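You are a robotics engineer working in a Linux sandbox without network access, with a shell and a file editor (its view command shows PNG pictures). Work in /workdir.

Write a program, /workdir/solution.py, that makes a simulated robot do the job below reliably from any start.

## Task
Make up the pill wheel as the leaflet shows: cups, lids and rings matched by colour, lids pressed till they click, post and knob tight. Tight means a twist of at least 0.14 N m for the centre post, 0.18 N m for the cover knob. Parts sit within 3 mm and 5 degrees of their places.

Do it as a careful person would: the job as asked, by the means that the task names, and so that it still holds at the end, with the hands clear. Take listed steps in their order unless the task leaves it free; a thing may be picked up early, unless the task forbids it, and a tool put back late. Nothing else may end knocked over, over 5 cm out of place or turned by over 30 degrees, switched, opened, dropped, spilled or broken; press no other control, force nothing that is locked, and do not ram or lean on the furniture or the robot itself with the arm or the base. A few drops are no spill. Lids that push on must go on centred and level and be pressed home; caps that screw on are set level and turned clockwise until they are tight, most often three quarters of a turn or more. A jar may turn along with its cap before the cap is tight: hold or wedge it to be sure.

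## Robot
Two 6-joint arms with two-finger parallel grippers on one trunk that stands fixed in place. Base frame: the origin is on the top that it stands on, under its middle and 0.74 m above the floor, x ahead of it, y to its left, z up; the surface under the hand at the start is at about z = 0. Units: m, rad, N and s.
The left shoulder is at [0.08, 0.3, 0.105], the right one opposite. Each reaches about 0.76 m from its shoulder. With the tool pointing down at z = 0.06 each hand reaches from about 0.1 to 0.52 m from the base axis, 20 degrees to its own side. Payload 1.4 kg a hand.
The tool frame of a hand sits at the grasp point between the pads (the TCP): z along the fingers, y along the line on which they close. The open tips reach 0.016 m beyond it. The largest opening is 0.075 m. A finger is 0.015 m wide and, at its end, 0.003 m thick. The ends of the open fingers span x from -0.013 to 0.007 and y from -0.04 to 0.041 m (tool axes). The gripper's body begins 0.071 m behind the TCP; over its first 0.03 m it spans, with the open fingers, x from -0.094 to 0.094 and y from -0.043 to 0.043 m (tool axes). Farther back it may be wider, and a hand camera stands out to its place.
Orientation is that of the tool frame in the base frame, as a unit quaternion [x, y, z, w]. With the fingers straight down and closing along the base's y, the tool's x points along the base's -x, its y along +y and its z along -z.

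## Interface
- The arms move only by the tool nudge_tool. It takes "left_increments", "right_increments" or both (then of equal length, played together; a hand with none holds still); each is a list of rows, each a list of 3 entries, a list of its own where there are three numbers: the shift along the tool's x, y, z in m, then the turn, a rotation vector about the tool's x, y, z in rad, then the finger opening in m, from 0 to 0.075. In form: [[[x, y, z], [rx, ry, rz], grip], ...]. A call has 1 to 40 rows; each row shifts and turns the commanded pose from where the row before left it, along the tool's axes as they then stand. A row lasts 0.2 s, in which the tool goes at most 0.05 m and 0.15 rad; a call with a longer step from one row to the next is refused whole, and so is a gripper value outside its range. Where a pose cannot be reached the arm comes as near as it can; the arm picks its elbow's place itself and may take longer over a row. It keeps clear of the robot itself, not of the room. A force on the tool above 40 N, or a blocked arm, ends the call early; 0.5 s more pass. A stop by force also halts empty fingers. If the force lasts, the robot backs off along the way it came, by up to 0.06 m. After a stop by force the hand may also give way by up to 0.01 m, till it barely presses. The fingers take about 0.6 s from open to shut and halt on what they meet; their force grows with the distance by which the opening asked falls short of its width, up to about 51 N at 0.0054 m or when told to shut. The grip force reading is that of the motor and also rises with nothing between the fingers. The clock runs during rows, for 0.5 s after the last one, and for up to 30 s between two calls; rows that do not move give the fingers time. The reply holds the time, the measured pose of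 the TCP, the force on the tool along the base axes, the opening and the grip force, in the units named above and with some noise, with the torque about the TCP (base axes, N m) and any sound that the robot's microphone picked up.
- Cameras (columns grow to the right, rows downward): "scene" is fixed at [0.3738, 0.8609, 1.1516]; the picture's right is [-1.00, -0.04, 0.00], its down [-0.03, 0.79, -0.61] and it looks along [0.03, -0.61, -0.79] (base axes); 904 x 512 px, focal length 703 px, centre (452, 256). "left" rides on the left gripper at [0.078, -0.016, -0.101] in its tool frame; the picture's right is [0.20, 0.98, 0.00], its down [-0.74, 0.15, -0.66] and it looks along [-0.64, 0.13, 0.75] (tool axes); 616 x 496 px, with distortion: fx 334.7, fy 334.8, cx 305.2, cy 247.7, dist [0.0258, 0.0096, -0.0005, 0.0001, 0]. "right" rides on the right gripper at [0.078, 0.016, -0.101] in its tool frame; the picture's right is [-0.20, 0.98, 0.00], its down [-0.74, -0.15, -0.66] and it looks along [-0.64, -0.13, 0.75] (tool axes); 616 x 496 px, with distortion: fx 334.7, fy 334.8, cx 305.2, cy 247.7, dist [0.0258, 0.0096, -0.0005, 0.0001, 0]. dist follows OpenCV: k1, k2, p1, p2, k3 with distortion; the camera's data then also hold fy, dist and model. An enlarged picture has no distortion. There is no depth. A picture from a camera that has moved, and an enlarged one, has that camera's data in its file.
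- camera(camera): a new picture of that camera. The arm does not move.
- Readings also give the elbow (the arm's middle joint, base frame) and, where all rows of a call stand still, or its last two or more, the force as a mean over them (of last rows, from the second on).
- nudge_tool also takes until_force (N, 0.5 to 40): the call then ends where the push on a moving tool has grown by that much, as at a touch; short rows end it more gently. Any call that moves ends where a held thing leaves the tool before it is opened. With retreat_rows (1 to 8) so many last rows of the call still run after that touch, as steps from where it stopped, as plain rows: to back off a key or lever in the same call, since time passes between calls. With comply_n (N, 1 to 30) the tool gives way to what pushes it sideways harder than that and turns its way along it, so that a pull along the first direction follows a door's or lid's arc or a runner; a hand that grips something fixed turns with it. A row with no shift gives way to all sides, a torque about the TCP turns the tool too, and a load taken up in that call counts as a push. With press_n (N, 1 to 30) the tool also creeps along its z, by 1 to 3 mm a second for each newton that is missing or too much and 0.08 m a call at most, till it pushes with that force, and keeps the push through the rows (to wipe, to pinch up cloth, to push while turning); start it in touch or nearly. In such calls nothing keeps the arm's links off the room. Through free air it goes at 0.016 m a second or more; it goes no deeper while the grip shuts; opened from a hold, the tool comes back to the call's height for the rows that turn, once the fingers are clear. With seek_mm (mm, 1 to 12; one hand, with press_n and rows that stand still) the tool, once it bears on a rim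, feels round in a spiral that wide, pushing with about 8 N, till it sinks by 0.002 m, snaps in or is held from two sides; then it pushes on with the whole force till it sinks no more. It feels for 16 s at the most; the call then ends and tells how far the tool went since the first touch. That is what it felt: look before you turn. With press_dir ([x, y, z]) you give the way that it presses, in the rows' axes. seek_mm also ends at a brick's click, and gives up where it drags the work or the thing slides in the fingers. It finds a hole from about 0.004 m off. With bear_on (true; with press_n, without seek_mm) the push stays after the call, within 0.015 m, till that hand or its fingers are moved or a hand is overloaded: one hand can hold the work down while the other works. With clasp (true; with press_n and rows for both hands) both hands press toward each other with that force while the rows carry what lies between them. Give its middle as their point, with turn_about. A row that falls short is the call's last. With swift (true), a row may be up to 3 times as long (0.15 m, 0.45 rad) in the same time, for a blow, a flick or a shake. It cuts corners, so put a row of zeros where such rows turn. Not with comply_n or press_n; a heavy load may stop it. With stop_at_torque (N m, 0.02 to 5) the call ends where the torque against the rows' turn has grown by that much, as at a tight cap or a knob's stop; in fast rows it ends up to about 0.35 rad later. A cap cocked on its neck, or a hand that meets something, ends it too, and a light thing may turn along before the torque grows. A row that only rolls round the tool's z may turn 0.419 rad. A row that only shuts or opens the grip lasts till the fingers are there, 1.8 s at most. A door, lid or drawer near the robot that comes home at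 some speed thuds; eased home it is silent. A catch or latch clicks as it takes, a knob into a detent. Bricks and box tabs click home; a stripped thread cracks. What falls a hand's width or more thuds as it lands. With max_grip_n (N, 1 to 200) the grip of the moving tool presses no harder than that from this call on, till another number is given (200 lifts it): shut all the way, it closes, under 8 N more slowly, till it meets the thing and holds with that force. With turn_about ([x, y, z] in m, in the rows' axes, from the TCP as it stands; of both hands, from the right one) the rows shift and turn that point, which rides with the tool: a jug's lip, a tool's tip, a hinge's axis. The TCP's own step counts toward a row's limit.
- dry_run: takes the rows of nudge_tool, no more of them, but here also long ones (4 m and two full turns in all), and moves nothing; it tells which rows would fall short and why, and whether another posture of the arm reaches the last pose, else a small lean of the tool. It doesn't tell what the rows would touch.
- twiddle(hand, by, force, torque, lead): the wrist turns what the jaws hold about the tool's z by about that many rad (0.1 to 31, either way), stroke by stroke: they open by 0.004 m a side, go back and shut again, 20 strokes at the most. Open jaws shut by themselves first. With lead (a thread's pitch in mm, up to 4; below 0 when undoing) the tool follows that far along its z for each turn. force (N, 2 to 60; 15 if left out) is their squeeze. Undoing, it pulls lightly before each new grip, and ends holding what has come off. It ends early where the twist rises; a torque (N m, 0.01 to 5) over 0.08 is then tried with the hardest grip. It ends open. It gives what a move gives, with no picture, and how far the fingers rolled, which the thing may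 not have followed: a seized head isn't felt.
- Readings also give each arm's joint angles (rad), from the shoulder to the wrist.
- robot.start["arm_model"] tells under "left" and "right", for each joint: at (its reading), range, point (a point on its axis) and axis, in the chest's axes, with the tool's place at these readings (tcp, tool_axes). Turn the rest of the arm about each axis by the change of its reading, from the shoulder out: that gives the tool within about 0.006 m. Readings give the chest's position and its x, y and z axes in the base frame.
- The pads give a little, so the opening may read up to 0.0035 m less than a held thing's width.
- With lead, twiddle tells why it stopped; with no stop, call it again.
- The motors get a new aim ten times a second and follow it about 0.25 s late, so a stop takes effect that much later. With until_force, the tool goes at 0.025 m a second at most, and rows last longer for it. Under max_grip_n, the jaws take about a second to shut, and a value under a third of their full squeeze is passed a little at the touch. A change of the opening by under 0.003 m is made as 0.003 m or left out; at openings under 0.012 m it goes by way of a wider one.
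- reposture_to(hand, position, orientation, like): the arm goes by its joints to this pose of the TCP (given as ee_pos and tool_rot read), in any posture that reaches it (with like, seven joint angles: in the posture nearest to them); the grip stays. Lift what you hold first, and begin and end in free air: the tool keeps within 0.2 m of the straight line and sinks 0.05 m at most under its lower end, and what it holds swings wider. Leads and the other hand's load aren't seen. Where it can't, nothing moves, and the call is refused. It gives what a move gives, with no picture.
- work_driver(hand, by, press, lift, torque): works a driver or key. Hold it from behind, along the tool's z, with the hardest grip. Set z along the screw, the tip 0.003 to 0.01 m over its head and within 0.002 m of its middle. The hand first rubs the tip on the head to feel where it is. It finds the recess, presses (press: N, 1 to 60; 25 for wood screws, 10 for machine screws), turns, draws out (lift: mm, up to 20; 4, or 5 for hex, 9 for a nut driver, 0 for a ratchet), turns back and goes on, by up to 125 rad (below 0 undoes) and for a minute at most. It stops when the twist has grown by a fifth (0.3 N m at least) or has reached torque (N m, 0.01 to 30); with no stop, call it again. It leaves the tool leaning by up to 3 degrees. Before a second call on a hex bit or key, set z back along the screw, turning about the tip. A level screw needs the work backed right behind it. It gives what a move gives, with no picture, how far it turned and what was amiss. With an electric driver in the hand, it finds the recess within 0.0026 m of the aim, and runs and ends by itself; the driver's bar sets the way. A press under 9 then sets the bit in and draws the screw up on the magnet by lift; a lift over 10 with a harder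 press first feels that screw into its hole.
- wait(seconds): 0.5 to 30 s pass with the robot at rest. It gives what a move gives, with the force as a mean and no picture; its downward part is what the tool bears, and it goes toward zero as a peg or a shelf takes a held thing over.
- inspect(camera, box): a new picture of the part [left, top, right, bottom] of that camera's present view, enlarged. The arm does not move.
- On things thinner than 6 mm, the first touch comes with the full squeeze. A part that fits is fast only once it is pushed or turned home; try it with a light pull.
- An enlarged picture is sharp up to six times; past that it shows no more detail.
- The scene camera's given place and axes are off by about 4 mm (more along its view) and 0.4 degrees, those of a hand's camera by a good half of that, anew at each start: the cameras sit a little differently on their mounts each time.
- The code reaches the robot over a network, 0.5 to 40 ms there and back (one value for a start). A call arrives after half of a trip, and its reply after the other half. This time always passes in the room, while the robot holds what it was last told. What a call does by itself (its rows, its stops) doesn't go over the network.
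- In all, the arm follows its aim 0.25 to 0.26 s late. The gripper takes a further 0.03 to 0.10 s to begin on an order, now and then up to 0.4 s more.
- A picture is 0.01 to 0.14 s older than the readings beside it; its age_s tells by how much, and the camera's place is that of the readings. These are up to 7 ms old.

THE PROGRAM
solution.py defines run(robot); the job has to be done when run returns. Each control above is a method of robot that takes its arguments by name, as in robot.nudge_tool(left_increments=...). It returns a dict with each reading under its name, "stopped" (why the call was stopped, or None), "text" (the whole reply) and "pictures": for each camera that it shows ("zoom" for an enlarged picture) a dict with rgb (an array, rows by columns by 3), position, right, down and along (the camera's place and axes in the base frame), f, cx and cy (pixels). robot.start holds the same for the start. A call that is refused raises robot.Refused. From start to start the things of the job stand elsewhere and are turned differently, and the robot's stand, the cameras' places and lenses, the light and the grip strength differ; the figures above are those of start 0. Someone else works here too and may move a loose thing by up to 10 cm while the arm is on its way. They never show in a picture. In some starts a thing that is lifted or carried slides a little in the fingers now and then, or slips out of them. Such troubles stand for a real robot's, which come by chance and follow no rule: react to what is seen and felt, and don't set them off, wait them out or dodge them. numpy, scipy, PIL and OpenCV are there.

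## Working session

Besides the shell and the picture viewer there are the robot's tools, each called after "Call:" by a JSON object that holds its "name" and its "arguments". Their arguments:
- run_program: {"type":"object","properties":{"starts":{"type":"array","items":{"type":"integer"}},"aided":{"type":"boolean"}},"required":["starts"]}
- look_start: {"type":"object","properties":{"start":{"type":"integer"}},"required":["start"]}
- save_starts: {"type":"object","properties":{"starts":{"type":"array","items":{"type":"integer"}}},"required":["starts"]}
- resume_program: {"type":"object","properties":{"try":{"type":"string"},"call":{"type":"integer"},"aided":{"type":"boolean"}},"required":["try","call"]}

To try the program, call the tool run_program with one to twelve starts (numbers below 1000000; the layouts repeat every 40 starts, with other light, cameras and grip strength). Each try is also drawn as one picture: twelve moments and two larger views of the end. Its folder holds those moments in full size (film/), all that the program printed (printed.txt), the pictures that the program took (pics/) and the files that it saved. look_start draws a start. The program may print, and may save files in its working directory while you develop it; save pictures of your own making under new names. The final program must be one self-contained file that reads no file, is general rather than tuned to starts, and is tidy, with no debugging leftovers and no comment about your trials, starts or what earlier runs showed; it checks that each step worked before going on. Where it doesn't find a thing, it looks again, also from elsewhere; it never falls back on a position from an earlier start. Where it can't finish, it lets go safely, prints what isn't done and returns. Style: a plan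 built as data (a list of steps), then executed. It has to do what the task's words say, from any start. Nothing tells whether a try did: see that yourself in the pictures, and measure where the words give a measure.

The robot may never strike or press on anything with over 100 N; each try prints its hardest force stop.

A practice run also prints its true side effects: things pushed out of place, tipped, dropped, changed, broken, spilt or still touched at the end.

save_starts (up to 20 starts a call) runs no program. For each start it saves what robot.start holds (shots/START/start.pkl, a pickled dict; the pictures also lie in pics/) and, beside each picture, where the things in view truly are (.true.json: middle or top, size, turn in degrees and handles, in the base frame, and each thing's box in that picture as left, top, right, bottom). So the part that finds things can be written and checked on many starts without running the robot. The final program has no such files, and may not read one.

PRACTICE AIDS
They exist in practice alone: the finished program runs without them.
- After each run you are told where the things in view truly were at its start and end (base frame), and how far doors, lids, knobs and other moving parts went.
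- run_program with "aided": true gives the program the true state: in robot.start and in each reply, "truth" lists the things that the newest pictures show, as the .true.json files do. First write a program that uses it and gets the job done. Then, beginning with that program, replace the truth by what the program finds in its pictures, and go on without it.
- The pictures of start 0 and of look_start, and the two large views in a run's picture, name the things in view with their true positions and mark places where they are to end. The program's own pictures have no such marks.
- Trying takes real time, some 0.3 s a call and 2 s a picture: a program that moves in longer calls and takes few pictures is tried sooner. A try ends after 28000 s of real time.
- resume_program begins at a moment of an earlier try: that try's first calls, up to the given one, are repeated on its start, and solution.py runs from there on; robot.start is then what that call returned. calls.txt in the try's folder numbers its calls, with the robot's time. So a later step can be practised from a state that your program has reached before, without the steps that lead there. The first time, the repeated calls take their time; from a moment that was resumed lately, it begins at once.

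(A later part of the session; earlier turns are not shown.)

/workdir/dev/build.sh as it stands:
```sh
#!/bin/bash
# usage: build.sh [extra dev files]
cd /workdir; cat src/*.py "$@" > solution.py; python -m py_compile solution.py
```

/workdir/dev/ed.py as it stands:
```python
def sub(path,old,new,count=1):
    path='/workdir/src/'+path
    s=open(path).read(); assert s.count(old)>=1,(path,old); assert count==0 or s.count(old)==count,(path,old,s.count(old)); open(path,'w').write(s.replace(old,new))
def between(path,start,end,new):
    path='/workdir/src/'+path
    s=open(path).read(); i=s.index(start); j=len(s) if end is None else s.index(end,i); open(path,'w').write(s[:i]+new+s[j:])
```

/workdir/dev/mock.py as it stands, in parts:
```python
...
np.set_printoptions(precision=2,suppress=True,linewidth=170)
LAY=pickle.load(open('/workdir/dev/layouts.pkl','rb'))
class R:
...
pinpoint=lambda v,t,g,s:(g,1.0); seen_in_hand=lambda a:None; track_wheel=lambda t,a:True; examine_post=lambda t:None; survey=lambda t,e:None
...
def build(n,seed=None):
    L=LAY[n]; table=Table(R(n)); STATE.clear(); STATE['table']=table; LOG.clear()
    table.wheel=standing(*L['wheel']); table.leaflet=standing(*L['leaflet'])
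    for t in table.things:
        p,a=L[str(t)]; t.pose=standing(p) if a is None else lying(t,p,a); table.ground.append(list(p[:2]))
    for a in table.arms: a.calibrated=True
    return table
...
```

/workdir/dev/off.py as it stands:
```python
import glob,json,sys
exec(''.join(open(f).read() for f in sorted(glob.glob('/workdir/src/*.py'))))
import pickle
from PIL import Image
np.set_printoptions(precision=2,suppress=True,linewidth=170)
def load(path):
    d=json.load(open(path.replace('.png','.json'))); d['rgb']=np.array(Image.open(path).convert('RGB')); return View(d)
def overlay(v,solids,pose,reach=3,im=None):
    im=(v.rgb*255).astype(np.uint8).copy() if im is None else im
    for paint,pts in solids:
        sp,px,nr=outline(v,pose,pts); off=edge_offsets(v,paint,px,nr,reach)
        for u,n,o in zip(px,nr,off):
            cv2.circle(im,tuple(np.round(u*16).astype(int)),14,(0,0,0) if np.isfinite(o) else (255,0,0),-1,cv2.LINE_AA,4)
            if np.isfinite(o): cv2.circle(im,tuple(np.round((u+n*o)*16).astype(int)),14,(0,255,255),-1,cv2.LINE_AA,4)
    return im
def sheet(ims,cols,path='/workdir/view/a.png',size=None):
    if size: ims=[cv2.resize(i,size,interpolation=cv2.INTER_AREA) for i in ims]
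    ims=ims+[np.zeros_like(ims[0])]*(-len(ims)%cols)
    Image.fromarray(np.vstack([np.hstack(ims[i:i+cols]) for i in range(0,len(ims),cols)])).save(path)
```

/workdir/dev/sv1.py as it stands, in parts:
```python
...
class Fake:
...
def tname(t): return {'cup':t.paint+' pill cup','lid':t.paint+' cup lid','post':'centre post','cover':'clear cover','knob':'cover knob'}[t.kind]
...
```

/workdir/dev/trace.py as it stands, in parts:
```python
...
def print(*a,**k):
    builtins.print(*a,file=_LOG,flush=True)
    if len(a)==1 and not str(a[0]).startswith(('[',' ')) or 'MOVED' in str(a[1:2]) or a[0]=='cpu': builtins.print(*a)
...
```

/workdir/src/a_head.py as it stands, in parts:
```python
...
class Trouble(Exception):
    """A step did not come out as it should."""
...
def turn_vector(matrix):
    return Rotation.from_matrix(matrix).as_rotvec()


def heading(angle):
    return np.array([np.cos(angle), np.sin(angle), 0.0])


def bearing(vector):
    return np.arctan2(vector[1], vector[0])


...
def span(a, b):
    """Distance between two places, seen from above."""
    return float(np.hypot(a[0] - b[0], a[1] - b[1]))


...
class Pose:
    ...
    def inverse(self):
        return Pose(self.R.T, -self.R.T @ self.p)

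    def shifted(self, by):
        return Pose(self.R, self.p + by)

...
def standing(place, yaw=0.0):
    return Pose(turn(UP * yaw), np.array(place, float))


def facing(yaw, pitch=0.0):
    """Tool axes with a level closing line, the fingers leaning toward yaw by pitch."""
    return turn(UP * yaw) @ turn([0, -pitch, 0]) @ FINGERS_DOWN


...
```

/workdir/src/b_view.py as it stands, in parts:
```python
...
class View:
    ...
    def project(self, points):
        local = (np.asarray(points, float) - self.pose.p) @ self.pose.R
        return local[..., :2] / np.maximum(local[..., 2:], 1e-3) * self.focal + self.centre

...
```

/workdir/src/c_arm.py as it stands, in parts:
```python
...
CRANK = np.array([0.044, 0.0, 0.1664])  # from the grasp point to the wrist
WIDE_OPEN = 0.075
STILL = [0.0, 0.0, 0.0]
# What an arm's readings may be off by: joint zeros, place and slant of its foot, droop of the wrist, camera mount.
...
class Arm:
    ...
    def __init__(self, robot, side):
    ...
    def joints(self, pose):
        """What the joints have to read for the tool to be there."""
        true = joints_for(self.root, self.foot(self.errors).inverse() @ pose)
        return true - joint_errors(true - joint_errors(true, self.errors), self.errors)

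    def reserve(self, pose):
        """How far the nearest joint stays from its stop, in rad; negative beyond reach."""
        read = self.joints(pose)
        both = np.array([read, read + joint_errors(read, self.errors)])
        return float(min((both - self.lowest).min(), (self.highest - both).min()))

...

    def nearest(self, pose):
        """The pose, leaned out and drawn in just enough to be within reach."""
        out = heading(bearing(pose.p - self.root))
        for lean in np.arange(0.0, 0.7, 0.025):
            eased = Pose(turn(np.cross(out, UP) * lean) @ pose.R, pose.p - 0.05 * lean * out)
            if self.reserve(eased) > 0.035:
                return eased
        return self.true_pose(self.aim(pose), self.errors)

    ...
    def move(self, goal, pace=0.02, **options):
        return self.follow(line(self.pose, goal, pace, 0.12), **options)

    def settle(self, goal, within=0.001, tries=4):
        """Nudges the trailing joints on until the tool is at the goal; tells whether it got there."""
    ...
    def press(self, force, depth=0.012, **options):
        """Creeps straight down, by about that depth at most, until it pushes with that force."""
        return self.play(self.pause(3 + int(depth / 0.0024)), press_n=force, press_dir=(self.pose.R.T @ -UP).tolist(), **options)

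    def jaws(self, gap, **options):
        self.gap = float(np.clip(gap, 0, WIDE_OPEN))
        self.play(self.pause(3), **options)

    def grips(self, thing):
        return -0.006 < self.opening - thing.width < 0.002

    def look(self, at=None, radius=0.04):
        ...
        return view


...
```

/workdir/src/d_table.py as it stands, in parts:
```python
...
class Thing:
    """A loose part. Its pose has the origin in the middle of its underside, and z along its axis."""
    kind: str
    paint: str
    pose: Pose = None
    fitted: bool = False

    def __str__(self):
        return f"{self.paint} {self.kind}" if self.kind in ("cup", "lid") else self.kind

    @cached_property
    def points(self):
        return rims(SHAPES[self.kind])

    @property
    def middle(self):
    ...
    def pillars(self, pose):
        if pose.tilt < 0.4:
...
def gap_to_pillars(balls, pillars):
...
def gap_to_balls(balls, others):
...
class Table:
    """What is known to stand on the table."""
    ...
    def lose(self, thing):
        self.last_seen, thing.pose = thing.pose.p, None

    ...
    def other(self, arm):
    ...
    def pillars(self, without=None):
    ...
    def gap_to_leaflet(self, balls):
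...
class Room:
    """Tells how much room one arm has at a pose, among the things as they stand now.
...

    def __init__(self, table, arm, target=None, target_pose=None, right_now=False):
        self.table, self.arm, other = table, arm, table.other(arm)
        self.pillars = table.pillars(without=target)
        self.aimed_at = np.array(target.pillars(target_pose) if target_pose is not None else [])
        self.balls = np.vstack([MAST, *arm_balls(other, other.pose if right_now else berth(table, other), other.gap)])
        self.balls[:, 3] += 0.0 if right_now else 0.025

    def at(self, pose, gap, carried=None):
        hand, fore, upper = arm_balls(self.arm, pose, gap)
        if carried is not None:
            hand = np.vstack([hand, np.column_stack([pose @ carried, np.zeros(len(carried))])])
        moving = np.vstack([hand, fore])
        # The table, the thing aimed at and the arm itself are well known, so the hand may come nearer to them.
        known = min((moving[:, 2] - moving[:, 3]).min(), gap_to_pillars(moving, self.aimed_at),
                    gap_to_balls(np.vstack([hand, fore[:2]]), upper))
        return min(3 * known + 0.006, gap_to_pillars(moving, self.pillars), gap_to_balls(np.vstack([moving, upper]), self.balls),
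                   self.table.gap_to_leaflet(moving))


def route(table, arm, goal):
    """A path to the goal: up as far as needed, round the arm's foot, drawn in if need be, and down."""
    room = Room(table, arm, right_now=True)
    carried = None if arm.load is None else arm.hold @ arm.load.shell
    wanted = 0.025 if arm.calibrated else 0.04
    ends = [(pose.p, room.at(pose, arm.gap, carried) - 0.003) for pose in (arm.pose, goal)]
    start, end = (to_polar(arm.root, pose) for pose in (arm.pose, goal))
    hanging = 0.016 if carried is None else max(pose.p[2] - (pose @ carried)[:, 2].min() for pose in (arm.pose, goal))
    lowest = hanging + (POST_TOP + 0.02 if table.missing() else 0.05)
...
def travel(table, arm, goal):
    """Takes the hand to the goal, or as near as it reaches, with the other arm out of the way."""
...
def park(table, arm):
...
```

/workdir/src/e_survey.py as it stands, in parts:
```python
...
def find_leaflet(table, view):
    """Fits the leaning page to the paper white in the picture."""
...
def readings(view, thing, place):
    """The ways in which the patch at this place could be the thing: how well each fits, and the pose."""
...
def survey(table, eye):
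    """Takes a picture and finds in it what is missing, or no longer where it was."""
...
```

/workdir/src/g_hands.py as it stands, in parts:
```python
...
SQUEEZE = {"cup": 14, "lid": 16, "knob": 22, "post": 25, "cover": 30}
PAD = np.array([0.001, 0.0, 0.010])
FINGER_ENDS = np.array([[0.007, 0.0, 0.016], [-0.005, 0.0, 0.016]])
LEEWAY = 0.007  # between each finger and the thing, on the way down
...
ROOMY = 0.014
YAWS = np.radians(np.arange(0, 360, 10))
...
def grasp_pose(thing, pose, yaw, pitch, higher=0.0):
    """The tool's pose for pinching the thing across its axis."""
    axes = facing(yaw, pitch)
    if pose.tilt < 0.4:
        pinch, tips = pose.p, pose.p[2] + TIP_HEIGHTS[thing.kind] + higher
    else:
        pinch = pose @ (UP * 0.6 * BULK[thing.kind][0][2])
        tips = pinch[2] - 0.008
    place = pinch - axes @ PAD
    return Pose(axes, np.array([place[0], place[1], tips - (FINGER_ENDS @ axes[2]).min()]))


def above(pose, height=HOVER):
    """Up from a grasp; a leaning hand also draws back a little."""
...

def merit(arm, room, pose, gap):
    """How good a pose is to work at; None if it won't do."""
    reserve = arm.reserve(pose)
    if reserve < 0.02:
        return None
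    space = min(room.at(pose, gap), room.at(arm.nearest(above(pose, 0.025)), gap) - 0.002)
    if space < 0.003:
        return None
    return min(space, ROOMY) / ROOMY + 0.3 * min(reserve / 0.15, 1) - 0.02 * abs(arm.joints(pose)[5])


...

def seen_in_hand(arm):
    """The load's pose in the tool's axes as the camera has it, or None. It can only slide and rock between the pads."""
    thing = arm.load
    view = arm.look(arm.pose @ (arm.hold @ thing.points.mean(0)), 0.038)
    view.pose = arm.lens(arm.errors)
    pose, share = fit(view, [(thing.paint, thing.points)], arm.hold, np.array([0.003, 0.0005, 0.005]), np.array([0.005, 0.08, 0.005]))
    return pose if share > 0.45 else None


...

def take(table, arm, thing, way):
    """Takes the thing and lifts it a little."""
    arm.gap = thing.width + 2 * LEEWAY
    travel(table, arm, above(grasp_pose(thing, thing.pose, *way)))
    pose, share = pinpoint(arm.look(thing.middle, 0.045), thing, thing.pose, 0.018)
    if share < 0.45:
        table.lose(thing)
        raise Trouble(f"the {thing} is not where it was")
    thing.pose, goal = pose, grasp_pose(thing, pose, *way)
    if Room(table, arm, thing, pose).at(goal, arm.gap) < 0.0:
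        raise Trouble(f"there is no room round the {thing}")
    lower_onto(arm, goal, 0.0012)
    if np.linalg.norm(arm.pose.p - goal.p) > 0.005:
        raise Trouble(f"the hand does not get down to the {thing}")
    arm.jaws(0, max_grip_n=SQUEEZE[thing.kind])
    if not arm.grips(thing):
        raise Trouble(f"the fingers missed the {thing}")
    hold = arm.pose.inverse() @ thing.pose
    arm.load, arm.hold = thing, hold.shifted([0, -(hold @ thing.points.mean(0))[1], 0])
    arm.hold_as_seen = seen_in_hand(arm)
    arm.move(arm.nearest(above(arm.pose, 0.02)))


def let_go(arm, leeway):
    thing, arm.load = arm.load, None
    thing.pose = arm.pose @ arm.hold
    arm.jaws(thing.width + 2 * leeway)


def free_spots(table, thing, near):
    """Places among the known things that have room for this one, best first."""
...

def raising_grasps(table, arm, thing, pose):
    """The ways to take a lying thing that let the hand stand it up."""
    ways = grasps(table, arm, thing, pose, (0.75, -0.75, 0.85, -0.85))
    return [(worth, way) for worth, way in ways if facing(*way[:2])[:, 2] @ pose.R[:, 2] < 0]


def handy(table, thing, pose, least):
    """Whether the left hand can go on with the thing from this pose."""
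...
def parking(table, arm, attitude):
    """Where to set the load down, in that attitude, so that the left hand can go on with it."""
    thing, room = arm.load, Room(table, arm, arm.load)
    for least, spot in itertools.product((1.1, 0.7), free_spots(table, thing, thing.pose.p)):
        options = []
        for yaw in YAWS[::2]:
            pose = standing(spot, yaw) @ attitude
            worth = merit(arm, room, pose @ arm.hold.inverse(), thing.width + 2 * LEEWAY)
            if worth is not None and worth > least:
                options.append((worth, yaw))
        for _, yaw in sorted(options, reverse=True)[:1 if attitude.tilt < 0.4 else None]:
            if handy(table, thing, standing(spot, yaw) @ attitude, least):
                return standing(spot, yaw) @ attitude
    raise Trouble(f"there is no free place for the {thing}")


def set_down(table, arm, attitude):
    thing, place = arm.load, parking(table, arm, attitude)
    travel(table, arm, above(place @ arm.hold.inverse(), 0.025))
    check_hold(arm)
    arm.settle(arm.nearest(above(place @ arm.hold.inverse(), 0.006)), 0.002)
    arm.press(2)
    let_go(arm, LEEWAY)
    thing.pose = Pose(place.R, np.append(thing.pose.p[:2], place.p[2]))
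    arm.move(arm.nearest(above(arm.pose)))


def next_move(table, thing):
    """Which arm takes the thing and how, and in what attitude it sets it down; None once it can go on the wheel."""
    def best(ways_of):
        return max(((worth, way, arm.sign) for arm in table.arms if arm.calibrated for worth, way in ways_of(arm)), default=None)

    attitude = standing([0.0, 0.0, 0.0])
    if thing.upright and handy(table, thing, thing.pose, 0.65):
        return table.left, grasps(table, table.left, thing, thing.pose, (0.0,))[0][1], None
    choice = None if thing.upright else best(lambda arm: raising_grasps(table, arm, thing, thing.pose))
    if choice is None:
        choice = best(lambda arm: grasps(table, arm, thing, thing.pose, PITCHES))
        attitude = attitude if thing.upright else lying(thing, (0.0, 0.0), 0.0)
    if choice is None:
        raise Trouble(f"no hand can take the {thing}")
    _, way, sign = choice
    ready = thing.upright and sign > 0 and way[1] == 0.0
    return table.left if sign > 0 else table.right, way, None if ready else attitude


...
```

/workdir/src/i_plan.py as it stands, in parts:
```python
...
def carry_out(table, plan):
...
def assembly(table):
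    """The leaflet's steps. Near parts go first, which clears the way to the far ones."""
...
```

```bash
cd /workdir; cp -r src old/src_021; cat > /tmp/e1.py <<'EOF'
import sys; sys.path.insert(0,'/workdir/dev')
from ed import *
sub('c_arm.py','''        return float(min((both - self.lowest).min(), (self.highest - both).min()))''',
'''        return float(min(((both - self.lowest) * STOP_WEIGHTS).min(), (self.highest - both).min()))''')
sub('c_arm.py','''WIDE_OPEN = 0.075
''','''STOP_WEIGHTS = np.array([1, 1, 0.4, 1, 1, 1])  # a nearly straight elbow has little reach left to give
WIDE_OPEN = 0.075
''')
sub('c_arm.py','''    def nearest(self, pose):''','''    def nearest(self, pose, reserve=0.07):''')
sub('c_arm.py','''self.reserve(eased) > 0.035''','''self.reserve(eased) > reserve''')
sub('d_table.py','''    fitted: bool = False
''','''    fitted: bool = False
    tried: tuple = ()  # arms and tool axes with which taking it has failed
''')
sub('d_table.py','''    def __init__(self, table, arm, target=None, target_pose=None, right_now=False):
        self.table, self.arm, other = table, arm, table.other(arm)
''','''    def __init__(self, table, arm, target=None, target_pose=None, right_now=False, floor=0.0):
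        self.table, self.arm, self.floor, other = table, arm, floor, table.other(arm)
''')
between('d_table.py','''        # The table, the thing aimed at and''','''def route(''','''        # The table and the thing aimed at are well known, so the hand may come nearer to them.
        known = min((moving[:, 2] - moving[:, 3]).min() - self.floor, gap_to_pillars(moving, self.aimed_at))
        return min(3 * known + 0.006, gap_to_pillars(moving, self.pillars), gap_to_balls(np.vstack([moving, upper]), self.balls),
                   gap_to_balls(np.vstack([hand, fore[:2]]), upper) - 0.025, self.table.gap_to_leaflet(moving))


''')
sub('g_hands.py','''    place = pinch - axes @ PAD
''','''    place = pinch - axes @ PAD - 0.5 * higher * heading(yaw)
''')
sub('g_hands.py','''    """The tool's pose for pinching the thing across its axis."""''','''    """The tool's pose for pinching the thing across its axis; higher up and nearer the tips where reach is short."""''')
between('g_hands.py','def merit(','def seen_in_hand','''def merit(arm, room, pose, gap, least_reserve=0.02):
    """How good a pose is to work at; None if it won't do."""
    reserve = arm.reserve(pose)
    if reserve < least_reserve:
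        return None
    space = min(room.at(pose, gap), room.at(arm.nearest(above(pose, 0.025), 0.02), gap) - 0.002)
    if space < 0.003:
        return None
    return min(space, ROOMY) / ROOMY + 0.6 * min(reserve / 0.15, 1) - 0.02 * abs(arm.joints(pose)[5])


def grasps(table, arm, thing, pose, pitches, least_reserve=0.02):
    """The ways for this arm to take the thing, best first: merit and (yaw, pitch, higher)."""
    room = Room(table, arm, thing, pose)
    along = bearing(pose.R[:, 2])
    yaws = YAWS + bearing(pose.p - arm.root) if pose.tilt < 0.4 else (along, along + np.pi)
    found = []
    for yaw, pitch in itertools.product(yaws, pitches):
        for higher in (0.0, 0.004, 0.007, 0.009) if thing.kind in ("cup", "cover") and pitch > 0.7 else (0.0,):
            tool = grasp_pose(thing, pose, yaw, pitch, higher)
            worth = merit(arm, room, tool, thing.width + 2 * LEEWAY, least_reserve)
            if worth is not None:
                worth -= sum(max(0.0, 0.6 - np.linalg.norm(turn_vector(axes.T @ tool.R))) for by, axes in thing.tried if by is arm)
                found.append((worth - 0.5 * abs(pitch) - 20 * higher, (yaw, pitch, higher)))
    return sorted(found, reverse=True)


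def lower_onto(arm, thing, goal):
    """Lines the open fingers up well over the thing and brings them down round it, in corrected steps."""
    top = max(pillar[3] for pillar in thing.pillars(thing.pose)[:1 if thing.upright else None])
    clear = top + 0.012 - (goal @ FINGER_ENDS)[:, 2].min()
    for height in np.linspace(clear, 0.0, int(clear / 0.009) + 2)[:-1]:
        step = arm.nearest(above(goal, height), 0.02)
        arm.settle(step, 0.002 if height == clear else 0.003, tries=3)
        if abs((arm.pose.inverse() @ step).p[1]) > (arm.gap - thing.width) / 2 - 0.002:
            raise Trouble(f"the hand does not line up with the {thing}")
    arm.settle(goal, 0.0012)
    if np.linalg.norm(arm.pose.p - goal.p) > 0.005:
        raise Trouble(f"the hand does not get down to the {thing}")


''')
between('g_hands.py','def take(','def let_go','''def take(table, arm, thing, way):
    """Takes the thing and lifts it a little."""
    goal, room = grasp_pose(thing, thing.pose, *way), Room(table, arm, thing, thing.pose)
    arm.gap = thing.width + 2 * LEEWAY
    if room.at(goal, arm.gap + LEEWAY) > min(ROOMY, room.at(goal, arm.gap) - 0.001):
        arm.gap += LEEWAY
    thing.tried += ((arm, goal.R),)
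    travel(table, arm, above(goal))
    pose, share = pinpoint(arm.look(thing.middle, 0.045), thing, thing.pose, 0.018)
    if share < 0.45:
        table.lose(thing)
        raise Trouble(f"the {thing} is not where it was")
    thing.pose, goal = pose, grasp_pose(thing, pose, *way)
    if Room(table, arm, thing, pose, floor=-0.005).at(goal, arm.gap) < 0.0:
        raise Trouble(f"there is no room round the {thing}")
    lower_onto(arm, thing, goal)
    arm.jaws(0, max_grip_n=SQUEEZE[thing.kind])
    if not arm.grips(thing):
        raise Trouble(f"the fingers missed the {thing}")
    hold = arm.pose.inverse() @ thing.pose
    arm.load, arm.hold, thing.tried = thing, hold.shifted([0, -(hold @ thing.points.mean(0))[1], 0]), ()
    arm.hold_as_seen = seen_in_hand(arm)
    if arm.hold_as_seen is not None:
        arm.hold = arm.hold.shifted([0, 0, 0.6 * (arm.hold_as_seen.p - arm.hold.p)[2]])
    arm.move(arm.nearest(above(arm.pose, 0.02), 0.035))


''')
between('g_hands.py','def raising_grasps(','def set_down','''def raising_grasps(table, arm, thing, pose, least_reserve=0.02):
    """The ways to take a lying thing that let the hand stand it up."""
    ways = grasps(table, arm, thing, pose, (0.75, -0.75, 0.85, -0.85), least_reserve)
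    return [(worth, way) for worth, way in ways if facing(*way[:2])[:, 2] @ pose.R[:, 2] < 0]


def handy_grasp(table, thing, pose, least):
    """A way in which the left hand can go on with the thing from this pose with ease, or None."""
    left = table.left
    ways = grasps(table, left, thing, pose, (0.0,), 0.12) if pose.tilt < 0.4 else raising_grasps(table, left, thing, pose, 0.08)
    return ways[0][1] if ways and ways[0][0] + 0.5 * abs(ways[0][1][1]) > least else None


def parking(table, arm, attitude):
    """Where to set the load down, in that attitude, so that the left hand can go on with it."""
    thing, room = arm.load, Room(table, arm, arm.load, floor=-0.02)
    for least, spot in itertools.product((1.4, 1.0), free_spots(table, thing, thing.pose.p)):
        options = []
        for yaw in YAWS[::2]:
            pose = standing(spot, yaw) @ attitude
            worth = merit(arm, room, pose @ arm.hold.inverse(), thing.width + 2 * LEEWAY, 0.06)
            if worth is not None and worth > least:
                options.append((worth, yaw))
        for _, yaw in sorted(options, reverse=True)[:1 if attitude.tilt < 0.4 else None]:
            if handy_grasp(table, thing, standing(spot, yaw) @ attitude, least):
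                return standing(spot, yaw) @ attitude
    return thing.pose


''')
sub('g_hands.py','''    """Where to set the load down, in that attitude, so that the left hand can go on with it."""''','''    """Where to set the load down, in that attitude, so that the left hand can go on with it; else where it came from."""''')
sub('g_hands.py','''    arm.settle(arm.nearest(above(place @ arm.hold.inverse(), 0.006)), 0.002)''','''    arm.settle(arm.nearest(above(place @ arm.hold.inverse(), 0.008), 0.02), 0.002)''')
sub('g_hands.py','''    arm.press(2)''','''    arm.press(2, 0.016)''')
sub('g_hands.py','''    if thing.upright and handy(table, thing, thing.pose, 0.65):
        return table.left, grasps(table, table.left, thing, thing.pose, (0.0,))[0][1], None
''','''    way = handy_grasp(table, thing, thing.pose, 0.95) if thing.upright else None
    if way is not None:
        return table.left, way, None
''')
sub('d_table.py','''        self.last_seen, thing.pose = thing.pose.p, None''','''        self.last_seen, thing.pose, thing.tried = thing.pose.p, None, ()''')
EOF
python /tmp/e1.py && dev/build.sh && (time OMP_NUM_THREADS=1 python dev/mock.py plain)
```

```text
 0 ok   r=0.39 takes=26 rows=2235 clear=15 tilt=16 lim=0 19s grepos:l49/13 whicov:l60/18 
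 1 ok   r=0.34 takes=23 rows=2150 clear=17 tilt=11 lim=0 11s pincup:l0/7 
 2 ok   r=0.36 takes=23 rows=1822 clear=-7 tilt=10 lim=0 13s grecup:l46/27 whicov:l49/18 
 3 ok   r=0.34 takes=26 rows=2649 clear=4 tilt=11 lim=0 23s  
 4 ok   r=0.37 takes=21 rows=1647 clear=16 tilt=11 lim=0 9s whicov:l66/18 
 5 ok   r=0.37 takes=24 rows=1913 clear=16 tilt=9 lim=0 15s grecup:l46/27 yelcup:l53/27 whicov:l70/20 
 6 ok   r=0.27 takes=24 rows=2274 clear=17 tilt=4 lim=0 13s  
 7 ok   r=0.38 takes=27 rows=2229 clear=16 tilt=11 lim=0 19s yelcup:l46/27 whicov:l63/18 
 8 ok   r=0.35 takes=26 rows=2629 clear=16 tilt=11 lim=0 16s oracup:r56/14 
 9 ok   r=0.28 takes=20 rows=1590 clear=7 tilt=6 lim=0 7s yellid:l0/7 
10 ok   r=0.20 takes=20 rows=1534 clear=16 tilt=10 lim=0 6s  
11 ok   r=0.28 takes=25 rows=2116 clear=17 tilt=10 lim=0 20s whicov:l61/18 
12 ok   r=0.37 takes=25 rows=2586 clear=16 tilt=9 lim=0 16s  
13 ok   r=0.30 takes=23 rows=1932 clear=15 tilt=9 lim=0 12s whicov:l61/18 
14 ok   r=0.41 takes=22 rows=2021 clear=16 tilt=10 lim=0 11s whicov:l48/18 
15 ok   r=0.42 takes=24 rows=2035 clear=15 tilt=10 lim=0 15s yelcup:l46/27 whicov:l68/24 
16 ok   r=0.25 takes=22 rows=1883 clear=17 tilt=0 lim=0 10s  
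17 ok   r=0.28 takes=25 rows=1934 clear=-3 tilt=11 lim=0 19s grecup:l51/27 whicov:l61/18 
18 ok   r=0.28 takes=24 rows=2312 clear=16 tilt=6 lim=0 14s  
19 ok   r=0.25 takes=20 rows=1797 clear=16 tilt=3 lim=0 9s yellid:r34/4 
20 ok   r=0.28 takes=25 rows=2330 clear=17 tilt=9 lim=0 18s whicov:l54/18 
21 ok   r=0.35 takes=23 rows=1951 clear=16 tilt=10 lim=0 12s yelcup:l46/27 whicov:l53/18 
22 ok   r=0.40 takes=24 rows=1781 clear=-17 tilt=10 lim=0 14s yelcup:l46/27 whicov:l58/18 
23 ok   r=0.33 takes=24 rows=1996 clear=-3 tilt=10 lim=0 14s grecup:l46/27 whicov:l60/18 
24 ok   r=0.29 takes=26 rows=2205 clear=17 tilt=11 lim=0 19s whicov:l68/24 
25 ok   r=0.40 takes=23 rows=1924 clear=16 tilt=11 lim=0 12s yelcup:l58/14 grecup:l58/14 whicov:l72/13 
26 ok   r=0.34 takes=22 rows=2069 clear=17 tilt=11 lim=0 12s grepos:r43/8 
27 ok   r=0.31 takes=25 rows=2394 clear=17 tilt=1 lim=0 14s  
28 ok   r=0.31 takes=23 rows=2143 clear=17 tilt=7 lim=0 14s  
29 ok   r=0.27 takes=22 rows=2035 clear=17 tilt=9 lim=0 12s oracup:r54/14 
30 ok   r=0.24 takes=20 rows=1603 clear=17 tilt=7 lim=0 6s  
31 ok   r=0.40 takes=26 rows=2329 clear=15 tilt=11 lim=0 22s grepos:r-43/6 whicov:l72/13 
32 ok   r=0.21 takes=18 rows=1495 clear=9 tilt=7 lim=0 7s  
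33 ok   r=0.27 takes=22 rows=1814 clear=-7 tilt=17 lim=0 13s whicov:l46/18 
34 ok   r=0.26 takes=24 rows=2336 clear=11 tilt=6 lim=0 14s  
35 ok   r=0.25 takes=21 rows=1654 clear=16 tilt=9 lim=0 8s  
36 ok   r=0.33 takes=23 rows=1786 clear=9 tilt=9 lim=0 13s yelcup:l46/27 whicov:l48/18 
37 ok   r=0.34 takes=22 rows=1635 clear=16 tilt=10 lim=0 10s grecup:l46/27 whicov:l53/18 
38 ok   r=0.27 takes=25 rows=2417 clear=17 tilt=3 lim=0 14s  
39 ok   r=0.35 takes=27 rows=2319 clear=16 tilt=7 lim=0 18s yelcup:l46/27 whicov:l70/20 
real	4m34.730s
user	8m57.907s
sys	0m1.069s
```

```bash
cd /workdir; cat dev/m3.py
```

```text
import sys; sys.path.insert(0,'dev')
import mock; from mock import *
def parts(table,arm,pose,carried):
    room=Room(table,arm,right_now=True); hand,fore,upper=arm_balls(arm,pose,arm.gap); d={}
    if carried is not None:
        c=np.column_stack([pose@carried,np.zeros(len(carried))]); d.update(c_pil=gap_to_pillars(c,room.pillars),c_leaf=table.gap_to_leaflet(c),c_tab=3*c[:,2].min()+.006,c_self=3*gap_to_balls(c,upper)+.006)
    m=np.vstack([hand,fore])
    d.update(tab=3*(m[:,2]-m[:,3]).min()+.006,self=3*gap_to_balls(np.vstack([hand,fore[:2]]),upper)+.006,pil=gap_to_pillars(m,room.pillars),mast=gap_to_balls(np.vstack([m,upper]),MAST),other=gap_to_balls(np.vstack([m,upper]),room.balls[len(MAST):]),leaf=table.gap_to_leaflet(m))
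    k=min(d,key=d.get); return k,round(d[k]*1000)
_route=mock.route; seen=set()
def route(table,arm,goal):
    carried=None if arm.load is None else arm.hold@arm.load.shell
    try: path=_route(table,arm,goal)
    except Trouble:
        print('  NO WAY',arm.side,arm.load,arm.pose.p,goal.p,'start',parts(table,arm,arm.pose,carried),'goal',parts(table,arm,goal,carried)); raise SystemExit
    P=[parts(table,arm,p,carried) for p in path]; i=int(np.argmin([p[1] for p in P])) if P else 0
    if P and P[i][1]<12: print('  tight',arm.side,arm.load,arm.pose.p,goal.p,f'{i}/{len(P)}',path[i].p,P[i],'start',parts(table,arm,arm.pose,carried),'goal',P[-1])
    return path
mock.route=route
for n in map(int,sys.argv[1:]):
    print(n); table=build(n)
    try:
        for a in (table.right,table.left): park(table,a)
        with contextlib.redirect_stdout(sys.stderr): carry_out(table,assembly(table))
    except SystemExit: pass
```

```bash
cd /workdir; sed -i 's/self=3\*gap_to_balls(np.vstack(\[hand,fore\[:2\]\]),upper)+.006/self=gap_to_balls(np.vstack([hand,fore[:2]]),upper)-.025/; s/c_self=3\*gap_to_balls(c,upper)+.006/c_self=gap_to_balls(c,upper)-.025/' dev/m3.py; OMP_NUM_THREADS=1 python dev/m3.py 2 22 33 3 17
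```

```text
2
  tight right None [ 0.24 -0.46  0.13] [ 0.07 -0.47  0.15] 0/10 [ 0.22 -0.47  0.13] ('leaf', -5) start ('leaf', -9) goal ('self', 21)
22
  tight right None [ 0.29 -0.38  0.13] [ 0.07 -0.47  0.15] 0/20 [ 0.29 -0.38  0.15] ('leaf', -17) start ('leaf', -17) goal ('self', 21)
33
  tight right None [ 0.24 -0.46  0.13] [ 0.07 -0.47  0.15] 0/10 [ 0.22 -0.47  0.13] ('leaf', -5) start ('leaf', -9) goal ('self', 21)
3
17
  tight right None [ 0.24 -0.46  0.13] [ 0.07 -0.47  0.15] 0/13 [ 0.24 -0.46  0.15] ('leaf', -3) start ('leaf', -3) goal ('self', 21)  tight right None [ 0.07 -0.47  0.15] [-0.04 -0.26  0.06] 32/34 [-0.04 -0.26  0.09] ('self', 4) start ('self', 21) goal ('self', 6)
  tight right blue lid [-0.04 -0.26  0.04] [ 0.08 -0.11  0.04] 2/18 [-0.04 -0.26  0.11] ('c_self', 10) start ('self', 16) goal ('pil', 32)
  tight right blue lid [0.06 0.07 0.04] [0.08 0.08 0.04] 9/27 [0.06 0.05 0.21] ('mast', 10) start ('c_pil', 21) goal ('other', 43)
```

```bash
cd /workdir; cat > dev/m5.py <<'EOF'
import sys; sys.path.insert(0,'dev')
import mock; from mock import *
_t=mock.take
def take(table,arm,thing,way):
    g=grasp_pose(thing,thing.pose,*way)
    print(f"  take {arm.side} {thing} at {thing.pose.p*1000} way {np.array(way)} reserve {arm.reserve(g):.2f} room {Room(table,arm,thing,thing.pose).at(g,thing.width+2*LEEWAY)*1000:.0f} joints {arm.joints(g)}",file=sys.stderr); _t(table,arm,thing,way)
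mock.take=take
for n in map(int,sys.argv[1:]):
    print(n); table=build(n)
    for a in (table.right,table.left): park(table,a)
    carry_out(table,assembly(table))
EOF
OMP_NUM_THREADS=1 python dev/m5.py 3 25
```

```text
3
25  take right post at [ 233.95 -105.39   12.6 ] way [2.3 0.  0. ] reserve 0.64 room 19 joints [ 0.92  0.06  1.95  0.89 -0.    1.39]
  take right post at [239.73 -92.82  12.6 ] way [0.35 0.75 0.  ] reserve 0.37 room 22 joints [ 1.16 -0.39  2.43  0.29 -0.52 -0.65]
  take left post at [201.93 -80.7    0.  ] way [-1.21  0.    0.  ] reserve 0.28 room 26 joints [-1.21  0.75  0.9   1.25 -0.    0.  ]
  take left orange cup at [318.83 258.28   0.  ] way [-0.16  0.    0.  ] reserve 0.58 room 18 joints [-0.16  0.2   1.75  0.95 -0.    0.  ]
  take left blue cup at [367. 200.   0.] way [-0.31  0.    0.  ] reserve 0.51 room 27 joints [-0.31  0.42  1.46  1.02 -0.    0.  ]
  take left green cup at [408. 303.   0.] way [0.01 0.   0.  ] reserve 0.46 room 27 joints [ 0.01  0.51  1.32  1.07 -0.    0.  ]
  take left red cup at [436. 129.   0.] way [-0.43  0.    0.  ] reserve 0.29 room 27 joints [-0.43  0.79  0.87  1.24 -0.   -0.  ]
  take left purple cup at [491. 232.   0.] way [-0.16  0.    0.  ] reserve 0.19 room 24 joints [-0.16  0.91  0.64  1.34 -0.    0.  ]
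  take left pink cup at [499. 305.   0.] way [0.01 0.   0.  ] reserve 0.17 room 24 joints [ 0.01  0.93  0.61  1.36 -0.    0.  ]
  take left yellow cup at [570. 329.   0.] way [0.06 0.3  0.  ] reserve 0.22 room 27 joints [0.06 0.91 0.65 1.05 0.   0.  ]
  take left yellow cup at [479.17 319.95   0.  ] way [0.05 0.   0.  ] reserve 0.26 room 27 joints [ 0.05  0.82  0.81  1.27 -0.    0.  ]
  take left pink lid at [119. -34.   0.] way [-1.4  0.   0. ] reserve 0.52 room 15 joints [-1.4   0.49  1.4   1.01 -0.   -0.  ]
  take left yellow lid at [ 64. -86.   0.] way [4.2 0.  0. ] reserve 0.42 room 15 joints [-1.61  0.65  1.14  1.11 -0.   -0.47]
  take right red lid at [-42. -98.   0.] way [ 3.09 -0.25  0.  ] reserve 0.52 room 15 joints [ 2.31  0.2   1.87  1.01 -0.17  0.76]
  take left red lid at [ 80.38 -99.42   0.  ] way [3.72 0.   0.  ] reserve 0.42 room 15 joints [-1.61  0.64  1.15  1.1  -0.   -0.96]
  take right green lid at [   0. -178.    0.] way [3.08 0.   0.  ] reserve 0.50 room 15 joints [ 2.27 -0.35  2.3   0.95 -0.    0.81]
  take left green lid at [  80. -120.    0.] way [-0.48  0.    0.  ] reserve 0.36 room 15 joints [-1.44  0.73  1.01  1.16 -0.    0.96]
  take left orange lid at [ 192. -171.    0.] way [3.41 0.   0.  ] reserve 0.17 room 15 joints [-1.39  0.98  0.56  1.36 -0.   -1.48]
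  take right purple lid at [ 139. -202.    0.] way [6.48 0.   0.  ] reserve 0.50 room 15 joints [ 0.71 -0.35  2.3   0.95 -0.   -0.52]
  take left purple lid at [ 120. -120.    0.] way [-1.25  0.    0.  ] reserve 0.28 room 15 joints [-1.41  0.84  0.81  1.25 -0.    0.16]
  take right blue lid at [ -36. -266.    0.] way [ 8.21 -0.25  0.  ] reserve 0.48 room 14 joints [ 2.4  -0.2   2.28  1.05  0.11 -0.46]
  take left blue lid at [  80.23 -119.35    0.  ] way [-0.48  0.    0.  ] reserve 0.37 room 15 joints [-1.43  0.73  1.01  1.16 -0.    0.96]
  take left cover at [640. 148.   0.] way [-0.26  0.7   0.  ] reserve 0.25 room 18 joints [-0.26  0.86  0.72  0.62 -0.    0.  ]
  take left cover at [478.26 220.46   0.  ] way [5.22 0.   0.  ] reserve 0.17 room 16 joints [-0.26  0.77  0.77  1.36 -0.   -0.8 ]
  take right knob at [ 239.86 -206.44    0.  ] way [0.48 0.   0.  ] reserve 0.65 room 16 joints [ 0.48  0.    2.02  0.88 -0.    0.  ]
  take left knob at [ 200. -100.    0.] way [-1.23  0.    0.  ] reserve 0.28 room 16 joints [-1.23  0.84  0.81  1.25 -0.    0.  ]
  take left post at [ 243.86 -320.86   12.6 ] way [4.66 0.75 0.  ] reserve 0.21 room 22 joints [-1.21  1.01  0.63  0.56 -0.28 -0.31]
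  take left post at [98.43 61.32  0.  ] way [-1.41  0.    0.  ] reserve 0.56 room 21 joints [-1.41  0.12  1.81  0.97 -0.   -0.  ]
  take left orange cup at [454. 402.   0.] way [0.25 0.   0.  ] reserve 0.31 room 27 joints [ 0.25  0.76  0.92  1.22 -0.    0.  ]
  take left blue cup at [524. 272.   0.] way [5. 0. 0.] reserve 0.18 room 27 joints [-0.15  0.92  0.63  1.35 -0.   -1.13]
  take left pink cup at [520. 471.   0.] way [4.89 0.   0.  ] reserve 0.17 room 27 joints [ 0.26  0.94  0.6   1.36 -0.   -1.65]
  take left red cup at [599. 182.   0.] way [-0.22  0.45  0.  ] reserve 0.21 room 27 joints [-0.22  0.93  0.63  0.89 -0.    0.  ]
  take left red cup at [478.81 280.26   0.  ] way [-0.05  0.    0.  ] reserve 0.26 room 27 joints [-0.05  0.82  0.82  1.27 -0.   -0.  ]
  take left purple cup at [650. 297.   0.] way [-0.01  0.6   0.  ] reserve 0.22 room 27 joints [-0.01  0.94  0.65  0.7  -0.   -0.  ]
  take left purple cup at [478.42 300.01   0.  ] way [0. 0. 0.] reserve 0.27 room 27 joints [ 0.    0.81  0.83  1.26 -0.    0.  ]
  take left yellow cup at [769. 323.   0.] way [0.03 1.01 0.01] reserve 0.11 room 14 joints [ 0.03  1.19  0.39  0.31 -0.   -0.  ]
  take left yellow cup at [477.63 299.92   0.  ] way [-0.  0.  0.] reserve 0.27 room 27 joints [-0.    0.81  0.83  1.26 -0.    0.  ]
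  take left green cup at [762. 445.   0.] way [0.2  1.01 0.01] reserve 0.03 room 14 joints [ 0.2   1.3   0.19  0.41 -0.   -0.  ]
  take left green cup at [457.68 419.52   0.  ] way [0.29 0.   0.  ] reserve 0.28 room 27 joints [ 0.29  0.8   0.85  1.25 -0.   -0.  ]
  take left red lid at [213. 150.   0.] way [-0.78  0.    0.  ] reserve 0.65 room 15 joints [-0.78  0.05  1.97  0.88 -0.    0.  ]
  take left purple lid at [254.  47.   0.] way [-0.92  0.    0.  ] reserve 0.55 room 15 joints [-0.92  0.42  1.51  0.98 -0.    0.  ]
  take left orange lid at [153. -34.   0.] way [-1.3  0.   0. ] reserve 0.50 room 15 joints [-1.3   0.52  1.35  1.03 -0.    0.  ]
  take left pink lid at [316.  28.   0.] way [4.77 0.   0.  ] reserve 0.46 room 15 joints [-0.89  0.58  1.25  1.07 -0.   -0.63]
  take left yellow lid at [281. -42.   0.] way [-1.  0.  0.] reserve 0.34 room 15 joints [-1.    0.76  0.95  1.19 -0.    0.  ]
  take left green lid at [ 192. -115.    0.] way [-1.26  0.    0.  ] reserve 0.23 room 15 joints [-1.26  0.91  0.69  1.3  -0.   -0.  ]
  take left blue lid at [ 102. -143.    0.] way [-0.6  0.   0. ] reserve 0.25 room 15 joints [-1.4   0.88  0.75  1.28 -0.    0.8 ]
  take left cover at [750.  20.   0.] way [-0.39  1.25  0.01] reserve 0.14 room 13 joints [-0.39  1.19  0.45  0.    0.   -0.  ]
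  take left cover at [477.47 359.18   0.  ] way [5.73 0.   0.  ] reserve 0.17 room 16 joints [ 0.08  0.78  0.76  1.36 -0.   -0.63]
  take left knob at [ 305.91 -135.67    0.  ] way [3.31 0.   0.  ] reserve 0.20 room 16 joints [-1.14  0.95  0.62  1.33 -0.   -1.83]
```

```bash
cd /workdir; cat dev/sv1.py; cat dev/mklay.py | head -40
```

```text
import sys,time; sys.path.insert(0,'dev')
from off import *
class Fake:
    def __init__(s,n): s.start=pickle.load(open(f'shots/{n}/start.pkl','rb')); s.T={t['name']:t for t in json.load(open(f'shots/{n}/pics/000_scene.true.json'))['things']}
    def camera(s,camera): return s.start
    def inspect(s,camera,box):
        p=dict(s.start['pictures'][camera]); l,t,r,b=map(int,box); k=904/(r-l)
        p['rgb']=cv2.resize(p['rgb'][t:b,l:r],None,fx=k,fy=k,interpolation=cv2.INTER_CUBIC); p['f']*=k; p['cx']=(p['cx']-l+.5)*k-.5; p['cy']=(p['cy']-t+.5)*k-.5
        return {'pictures':{'zoom':p}}
def tname(t): return {'cup':t.paint+' pill cup','lid':t.paint+' cup lid','post':'centre post','cover':'clear cover','knob':'cover knob'}[t.kind]
if __name__=='__main__':
  ims=[]; out={}
  for n in range(40):
    r=Fake(n); table=Table([Arm(r,'left'),Arm(r,'right')]); eye=Camera(r,'scene'); v=eye.look(); t0=time.time()
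    sc=find_leaflet(table,v); t1=time.time(); ok=find_wheel(table,eye,v); w=r.T['pill wheel base']; t2=time.time()
    free=in_plain_sight(table,v); im=(v.rgb*255*(0.6+0.4*free[...,None])).astype(np.uint8)
    if table.leaflet is not None:
        cv2.polylines(im,[v.project(table.leaflet@page_points((-.21,.21),(0,.297)))[[0,1,3,2]].astype(np.int32)],True,(255,0,0),2); out[n]=(table.leaflet.p.tolist(),bearing(table.leaflet.R[:,0]))
    miss=[];extra=0
    for th in table.things:
        C=candidates(table,v,free,th); t=r.T.get(tname(th))
        for c in C: cv2.circle(im,v.project(c).astype(int).tolist(),14,(255,0,255),1)
        extra+=len(C)
        if t and 'box' in t and not any(span(c,t['centre'])<0.03 for c in C): miss.append(str(th))
    print(n,'leaf %.2f'%sc,table.leaflet and (table.leaflet.p[:2],round(np.degrees(bearing(table.leaflet.R[:,0])))),'wheel',ok and ((table.wheel.p[:2]-w['centre'][:2])*1000,round(np.degrees(wrap(bearing(table.wheel.R[:,0])-np.radians(w['yaw']-90))))),'cand',extra,'miss',miss,'%.1f %.1f %.1f'%(t1-t0,t2-t1,time.time()-t2))
    cv2.putText(im,str(n),(5,45),0,1.6,(255,0,0),3); ims.append(im)
  sheet(ims[:20],4,'view/a.png',(452,256)); sheet(ims[20:],4,'view/b.png',(452,256)); pickle.dump(out,open('dev/leaflets.pkl','wb'))
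import sys; sys.path.insert(0,'dev')
from off import *
from sv1 import Fake,tname
LF=pickle.load(open('dev/leaflets.pkl','rb')); out={}
for n in range(40):
    r=Fake(n); table=Table(r); T={}
    for c in ('left','right','scene'):
        for t in json.load(open(f'shots/{n}/pics/000_{c}.true.json'))['things']: T[t['name']]=t
    table.leaflet=standing(*LF[n]); survey(table,table.scene)
    offs=[(th.middle-T[tname(th)]['centre'])[:2] for th in table.things if th.pose is not None and tname(th) in T]; off=np.append(np.median(offs,axis=0),0)
    w=T['pill wheel base']; L={'wheel':([*w['centre'][:2],0],np.radians(w['yaw']-90)),'leaflet':(np.array(LF[n][0])-off,LF[n][1])}; notes=[]
    for th in table.things:
        t=T.get(tname(th))
        if t is not None:
            a=None
            if t['tilt']>45:
                a=np.radians(t['yaw'])
                if th.pose is not None and not th.upright: notes.append('post %d/%d'%(np.degrees(bearing(th.pose.R[:,2])),t['yaw']))
            L[str(th)]=(np.array([*t['centre'][:2],0]),a)
            if th.pose is not None and span(th.middle-off,t['centre'])>0.015: notes.append(f'WRONG {th} {span(th.middle-off,t["centre"]):.3f}')
        elif th.pose is not None: L[str(th)]=((th.middle-off)*[1,1,0],None if th.upright else bearing(th.pose.R[:,2]))
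    rng=np.random.default_rng(n)
    for th in table.things:
        if str(th) not in L:
            notes.append('guess '+str(th))
            for _ in range(5000):
                p=np.array([rng.uniform(0.3,0.5),rng.uniform(0.15,0.4),0]) if th.kind=='cup' else np.array([rng.uniform(0.2,0.48),rng.uniform(-0.3,0.05),0])
                if all(span(p,v[0])>{'wheel':0.135,'cover':0.12}.get(k,0.06) for k,v in L.items() if k!='leaflet'):
                    table.leaflet=standing(*L['leaflet'])
                    if table.gap_to_leaflet(np.array([[*p,0]]))>0.05: break
            L[str(th)]=(p,rng.uniform(0,7) if th.kind=='post' else None)
    out[n]=L; print(n,off[:2]*1000,'knob',L['knob'][0][:2],'post',L['post'][0][:2],L['post'][1] is None,notes,flush=True)
pickle.dump(out,open('dev/layouts.pkl','wb'))
```

```bash
cd /workdir; cat dev/off.py; cat > dev/sv2.py <<'EOF'
import sys; sys.path.insert(0,'dev')
from off import *
import off
from sv1 import Fake,tname
ims=[]
for n in map(int,sys.argv[1:]):
    r=Fake(n); table=Table(r); find_leaflet(table,table.scene.look()); survey(table,table.scene)
    v=table.scene.look(); im=(v.rgb*255).astype(np.uint8).copy()
    for th in table.things:
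        t=r.T.get(tname(th))
        if th.pose is not None and t and span(th.middle,t['centre'])>0.03:
            print(n,th,th.middle,t['centre'],readings(table.scene.look(th.middle,0.05),th,th.pose.p)[0][0]); cv2.circle(im,v.project(th.middle).astype(int).tolist(),18,(255,0,0),2); cv2.circle(im,v.project(t['centre']).astype(int).tolist(),18,(0,0,255),2)
    ims.append(im)
Image.fromarray(np.vstack(ims)).save('view/a.png')
EOF
python dev/sv2.py 1 7 21
```

```text
import glob,json,sys
exec(''.join(open(f).read() for f in sorted(glob.glob('/workdir/src/*.py'))))
import pickle
from PIL import Image
np.set_printoptions(precision=2,suppress=True,linewidth=170)
def load(path):
    d=json.load(open(path.replace('.png','.json'))); d['rgb']=np.array(Image.open(path).convert('RGB')); return View(d)
def overlay(v,solids,pose,reach=3,im=None):
    im=(v.rgb*255).astype(np.uint8).copy() if im is None else im
    for paint,pts in solids:
        sp,px,nr=outline(v,pose,pts); off=edge_offsets(v,paint,px,nr,reach)
        for u,n,o in zip(px,nr,off):
            cv2.circle(im,tuple(np.round(u*16).astype(int)),14,(0,0,0) if np.isfinite(o) else (255,0,0),-1,cv2.LINE_AA,4)
            if np.isfinite(o): cv2.circle(im,tuple(np.round((u+n*o)*16).astype(int)),14,(0,255,255),-1,cv2.LINE_AA,4)
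    return im
def sheet(ims,cols,path='/workdir/view/a.png',size=None):
    if size: ims=[cv2.resize(i,size,interpolation=cv2.INTER_AREA) for i in ims]
    ims=ims+[np.zeros_like(ims[0])]*(-len(ims)%cols)
    Image.fromarray(np.vstack([np.hstack(ims[i:i+cols]) for i in range(0,len(ims),cols)])).save(path)
1 yellow lid [0.35 0.5  0.01] [0.131, 0.087, 0.006] 0.625
7 yellow lid [0.7  0.33 0.01] [0.323, 0.021, 0.006] 0.171875
21 yellow lid [0.7  0.33 0.01] [0.196, 0.219, 0.006] 0.578125
```

View /workdir/view/a.png

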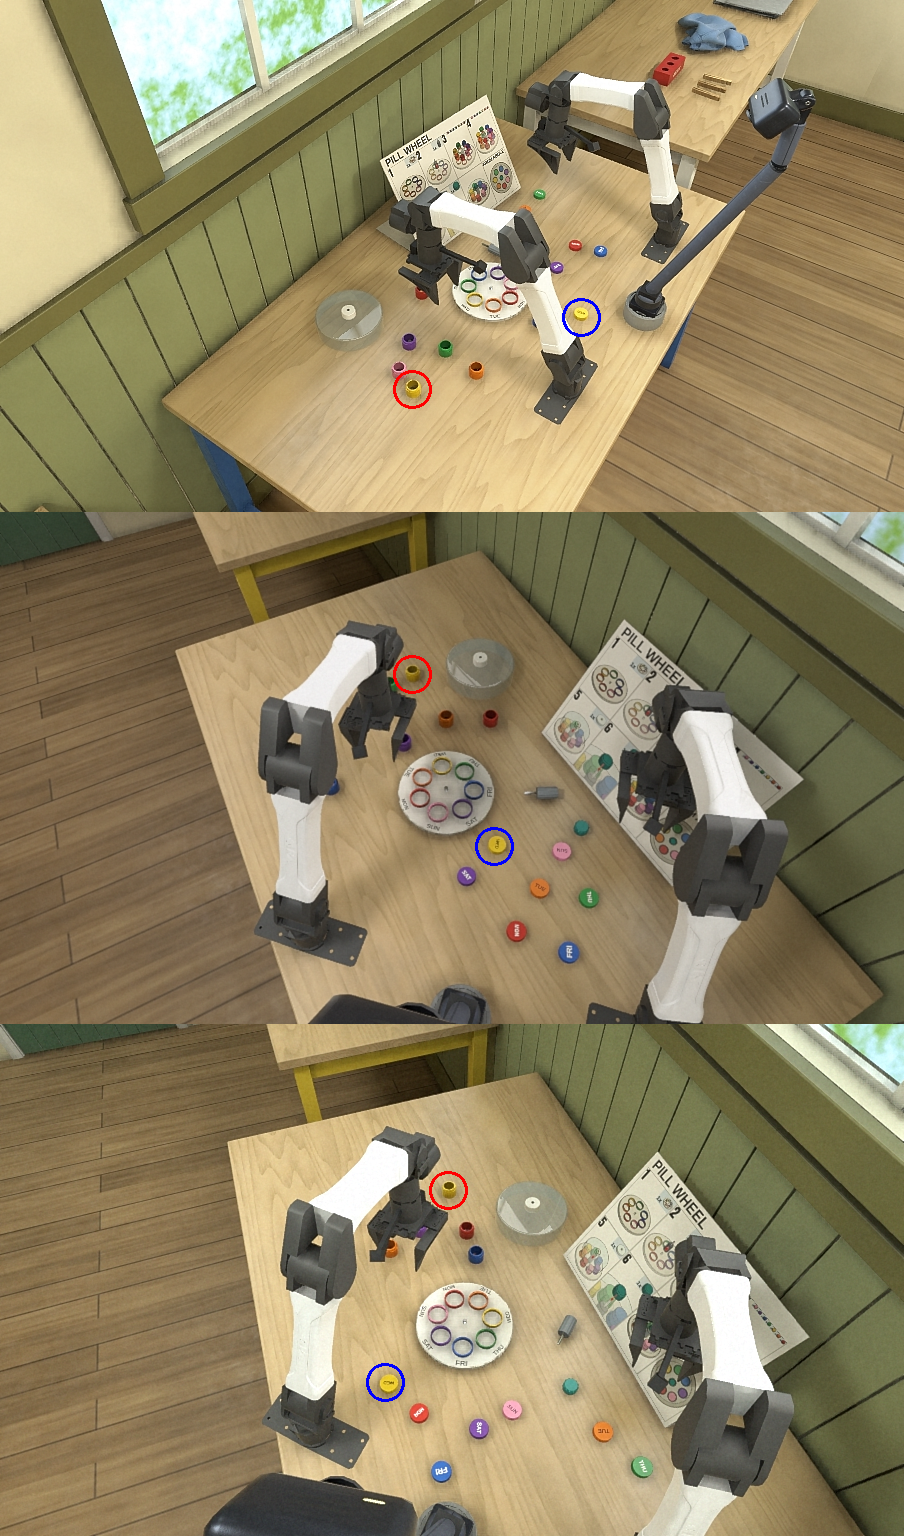

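```bash
cd /workdir; grep -n "STOP_WEIGHTS\|def handy_grasp\|floor" src/*.py | head
```

```text
src/c_arm.py:6:STOP_WEIGHTS = np.array([1, 1, 0.4, 1, 1, 1])  # a nearly straight elbow has little reach left to give
src/c_arm.py:112:        return float(min(((both - self.lowest) * STOP_WEIGHTS).min(), (self.highest - both).min()))
src/d_table.py:182:    def __init__(self, table, arm, target=None, target_pose=None, right_now=False, floor=0.0):
src/d_table.py:183:        self.table, self.arm, self.floor, other = table, arm, floor, table.other(arm)
src/d_table.py:195:        known = min((moving[:, 2] - moving[:, 3]).min() - self.floor, gap_to_pillars(moving, self.aimed_at))
src/g_hands.py:108:    if Room(table, arm, thing, pose, floor=-0.005).at(goal, arm.gap) < 0.0:
src/g_hands.py:146:def handy_grasp(table, thing, pose, least):
src/g_hands.py:155:    thing, room = arm.load, Room(table, arm, arm.load, floor=-0.02)
```

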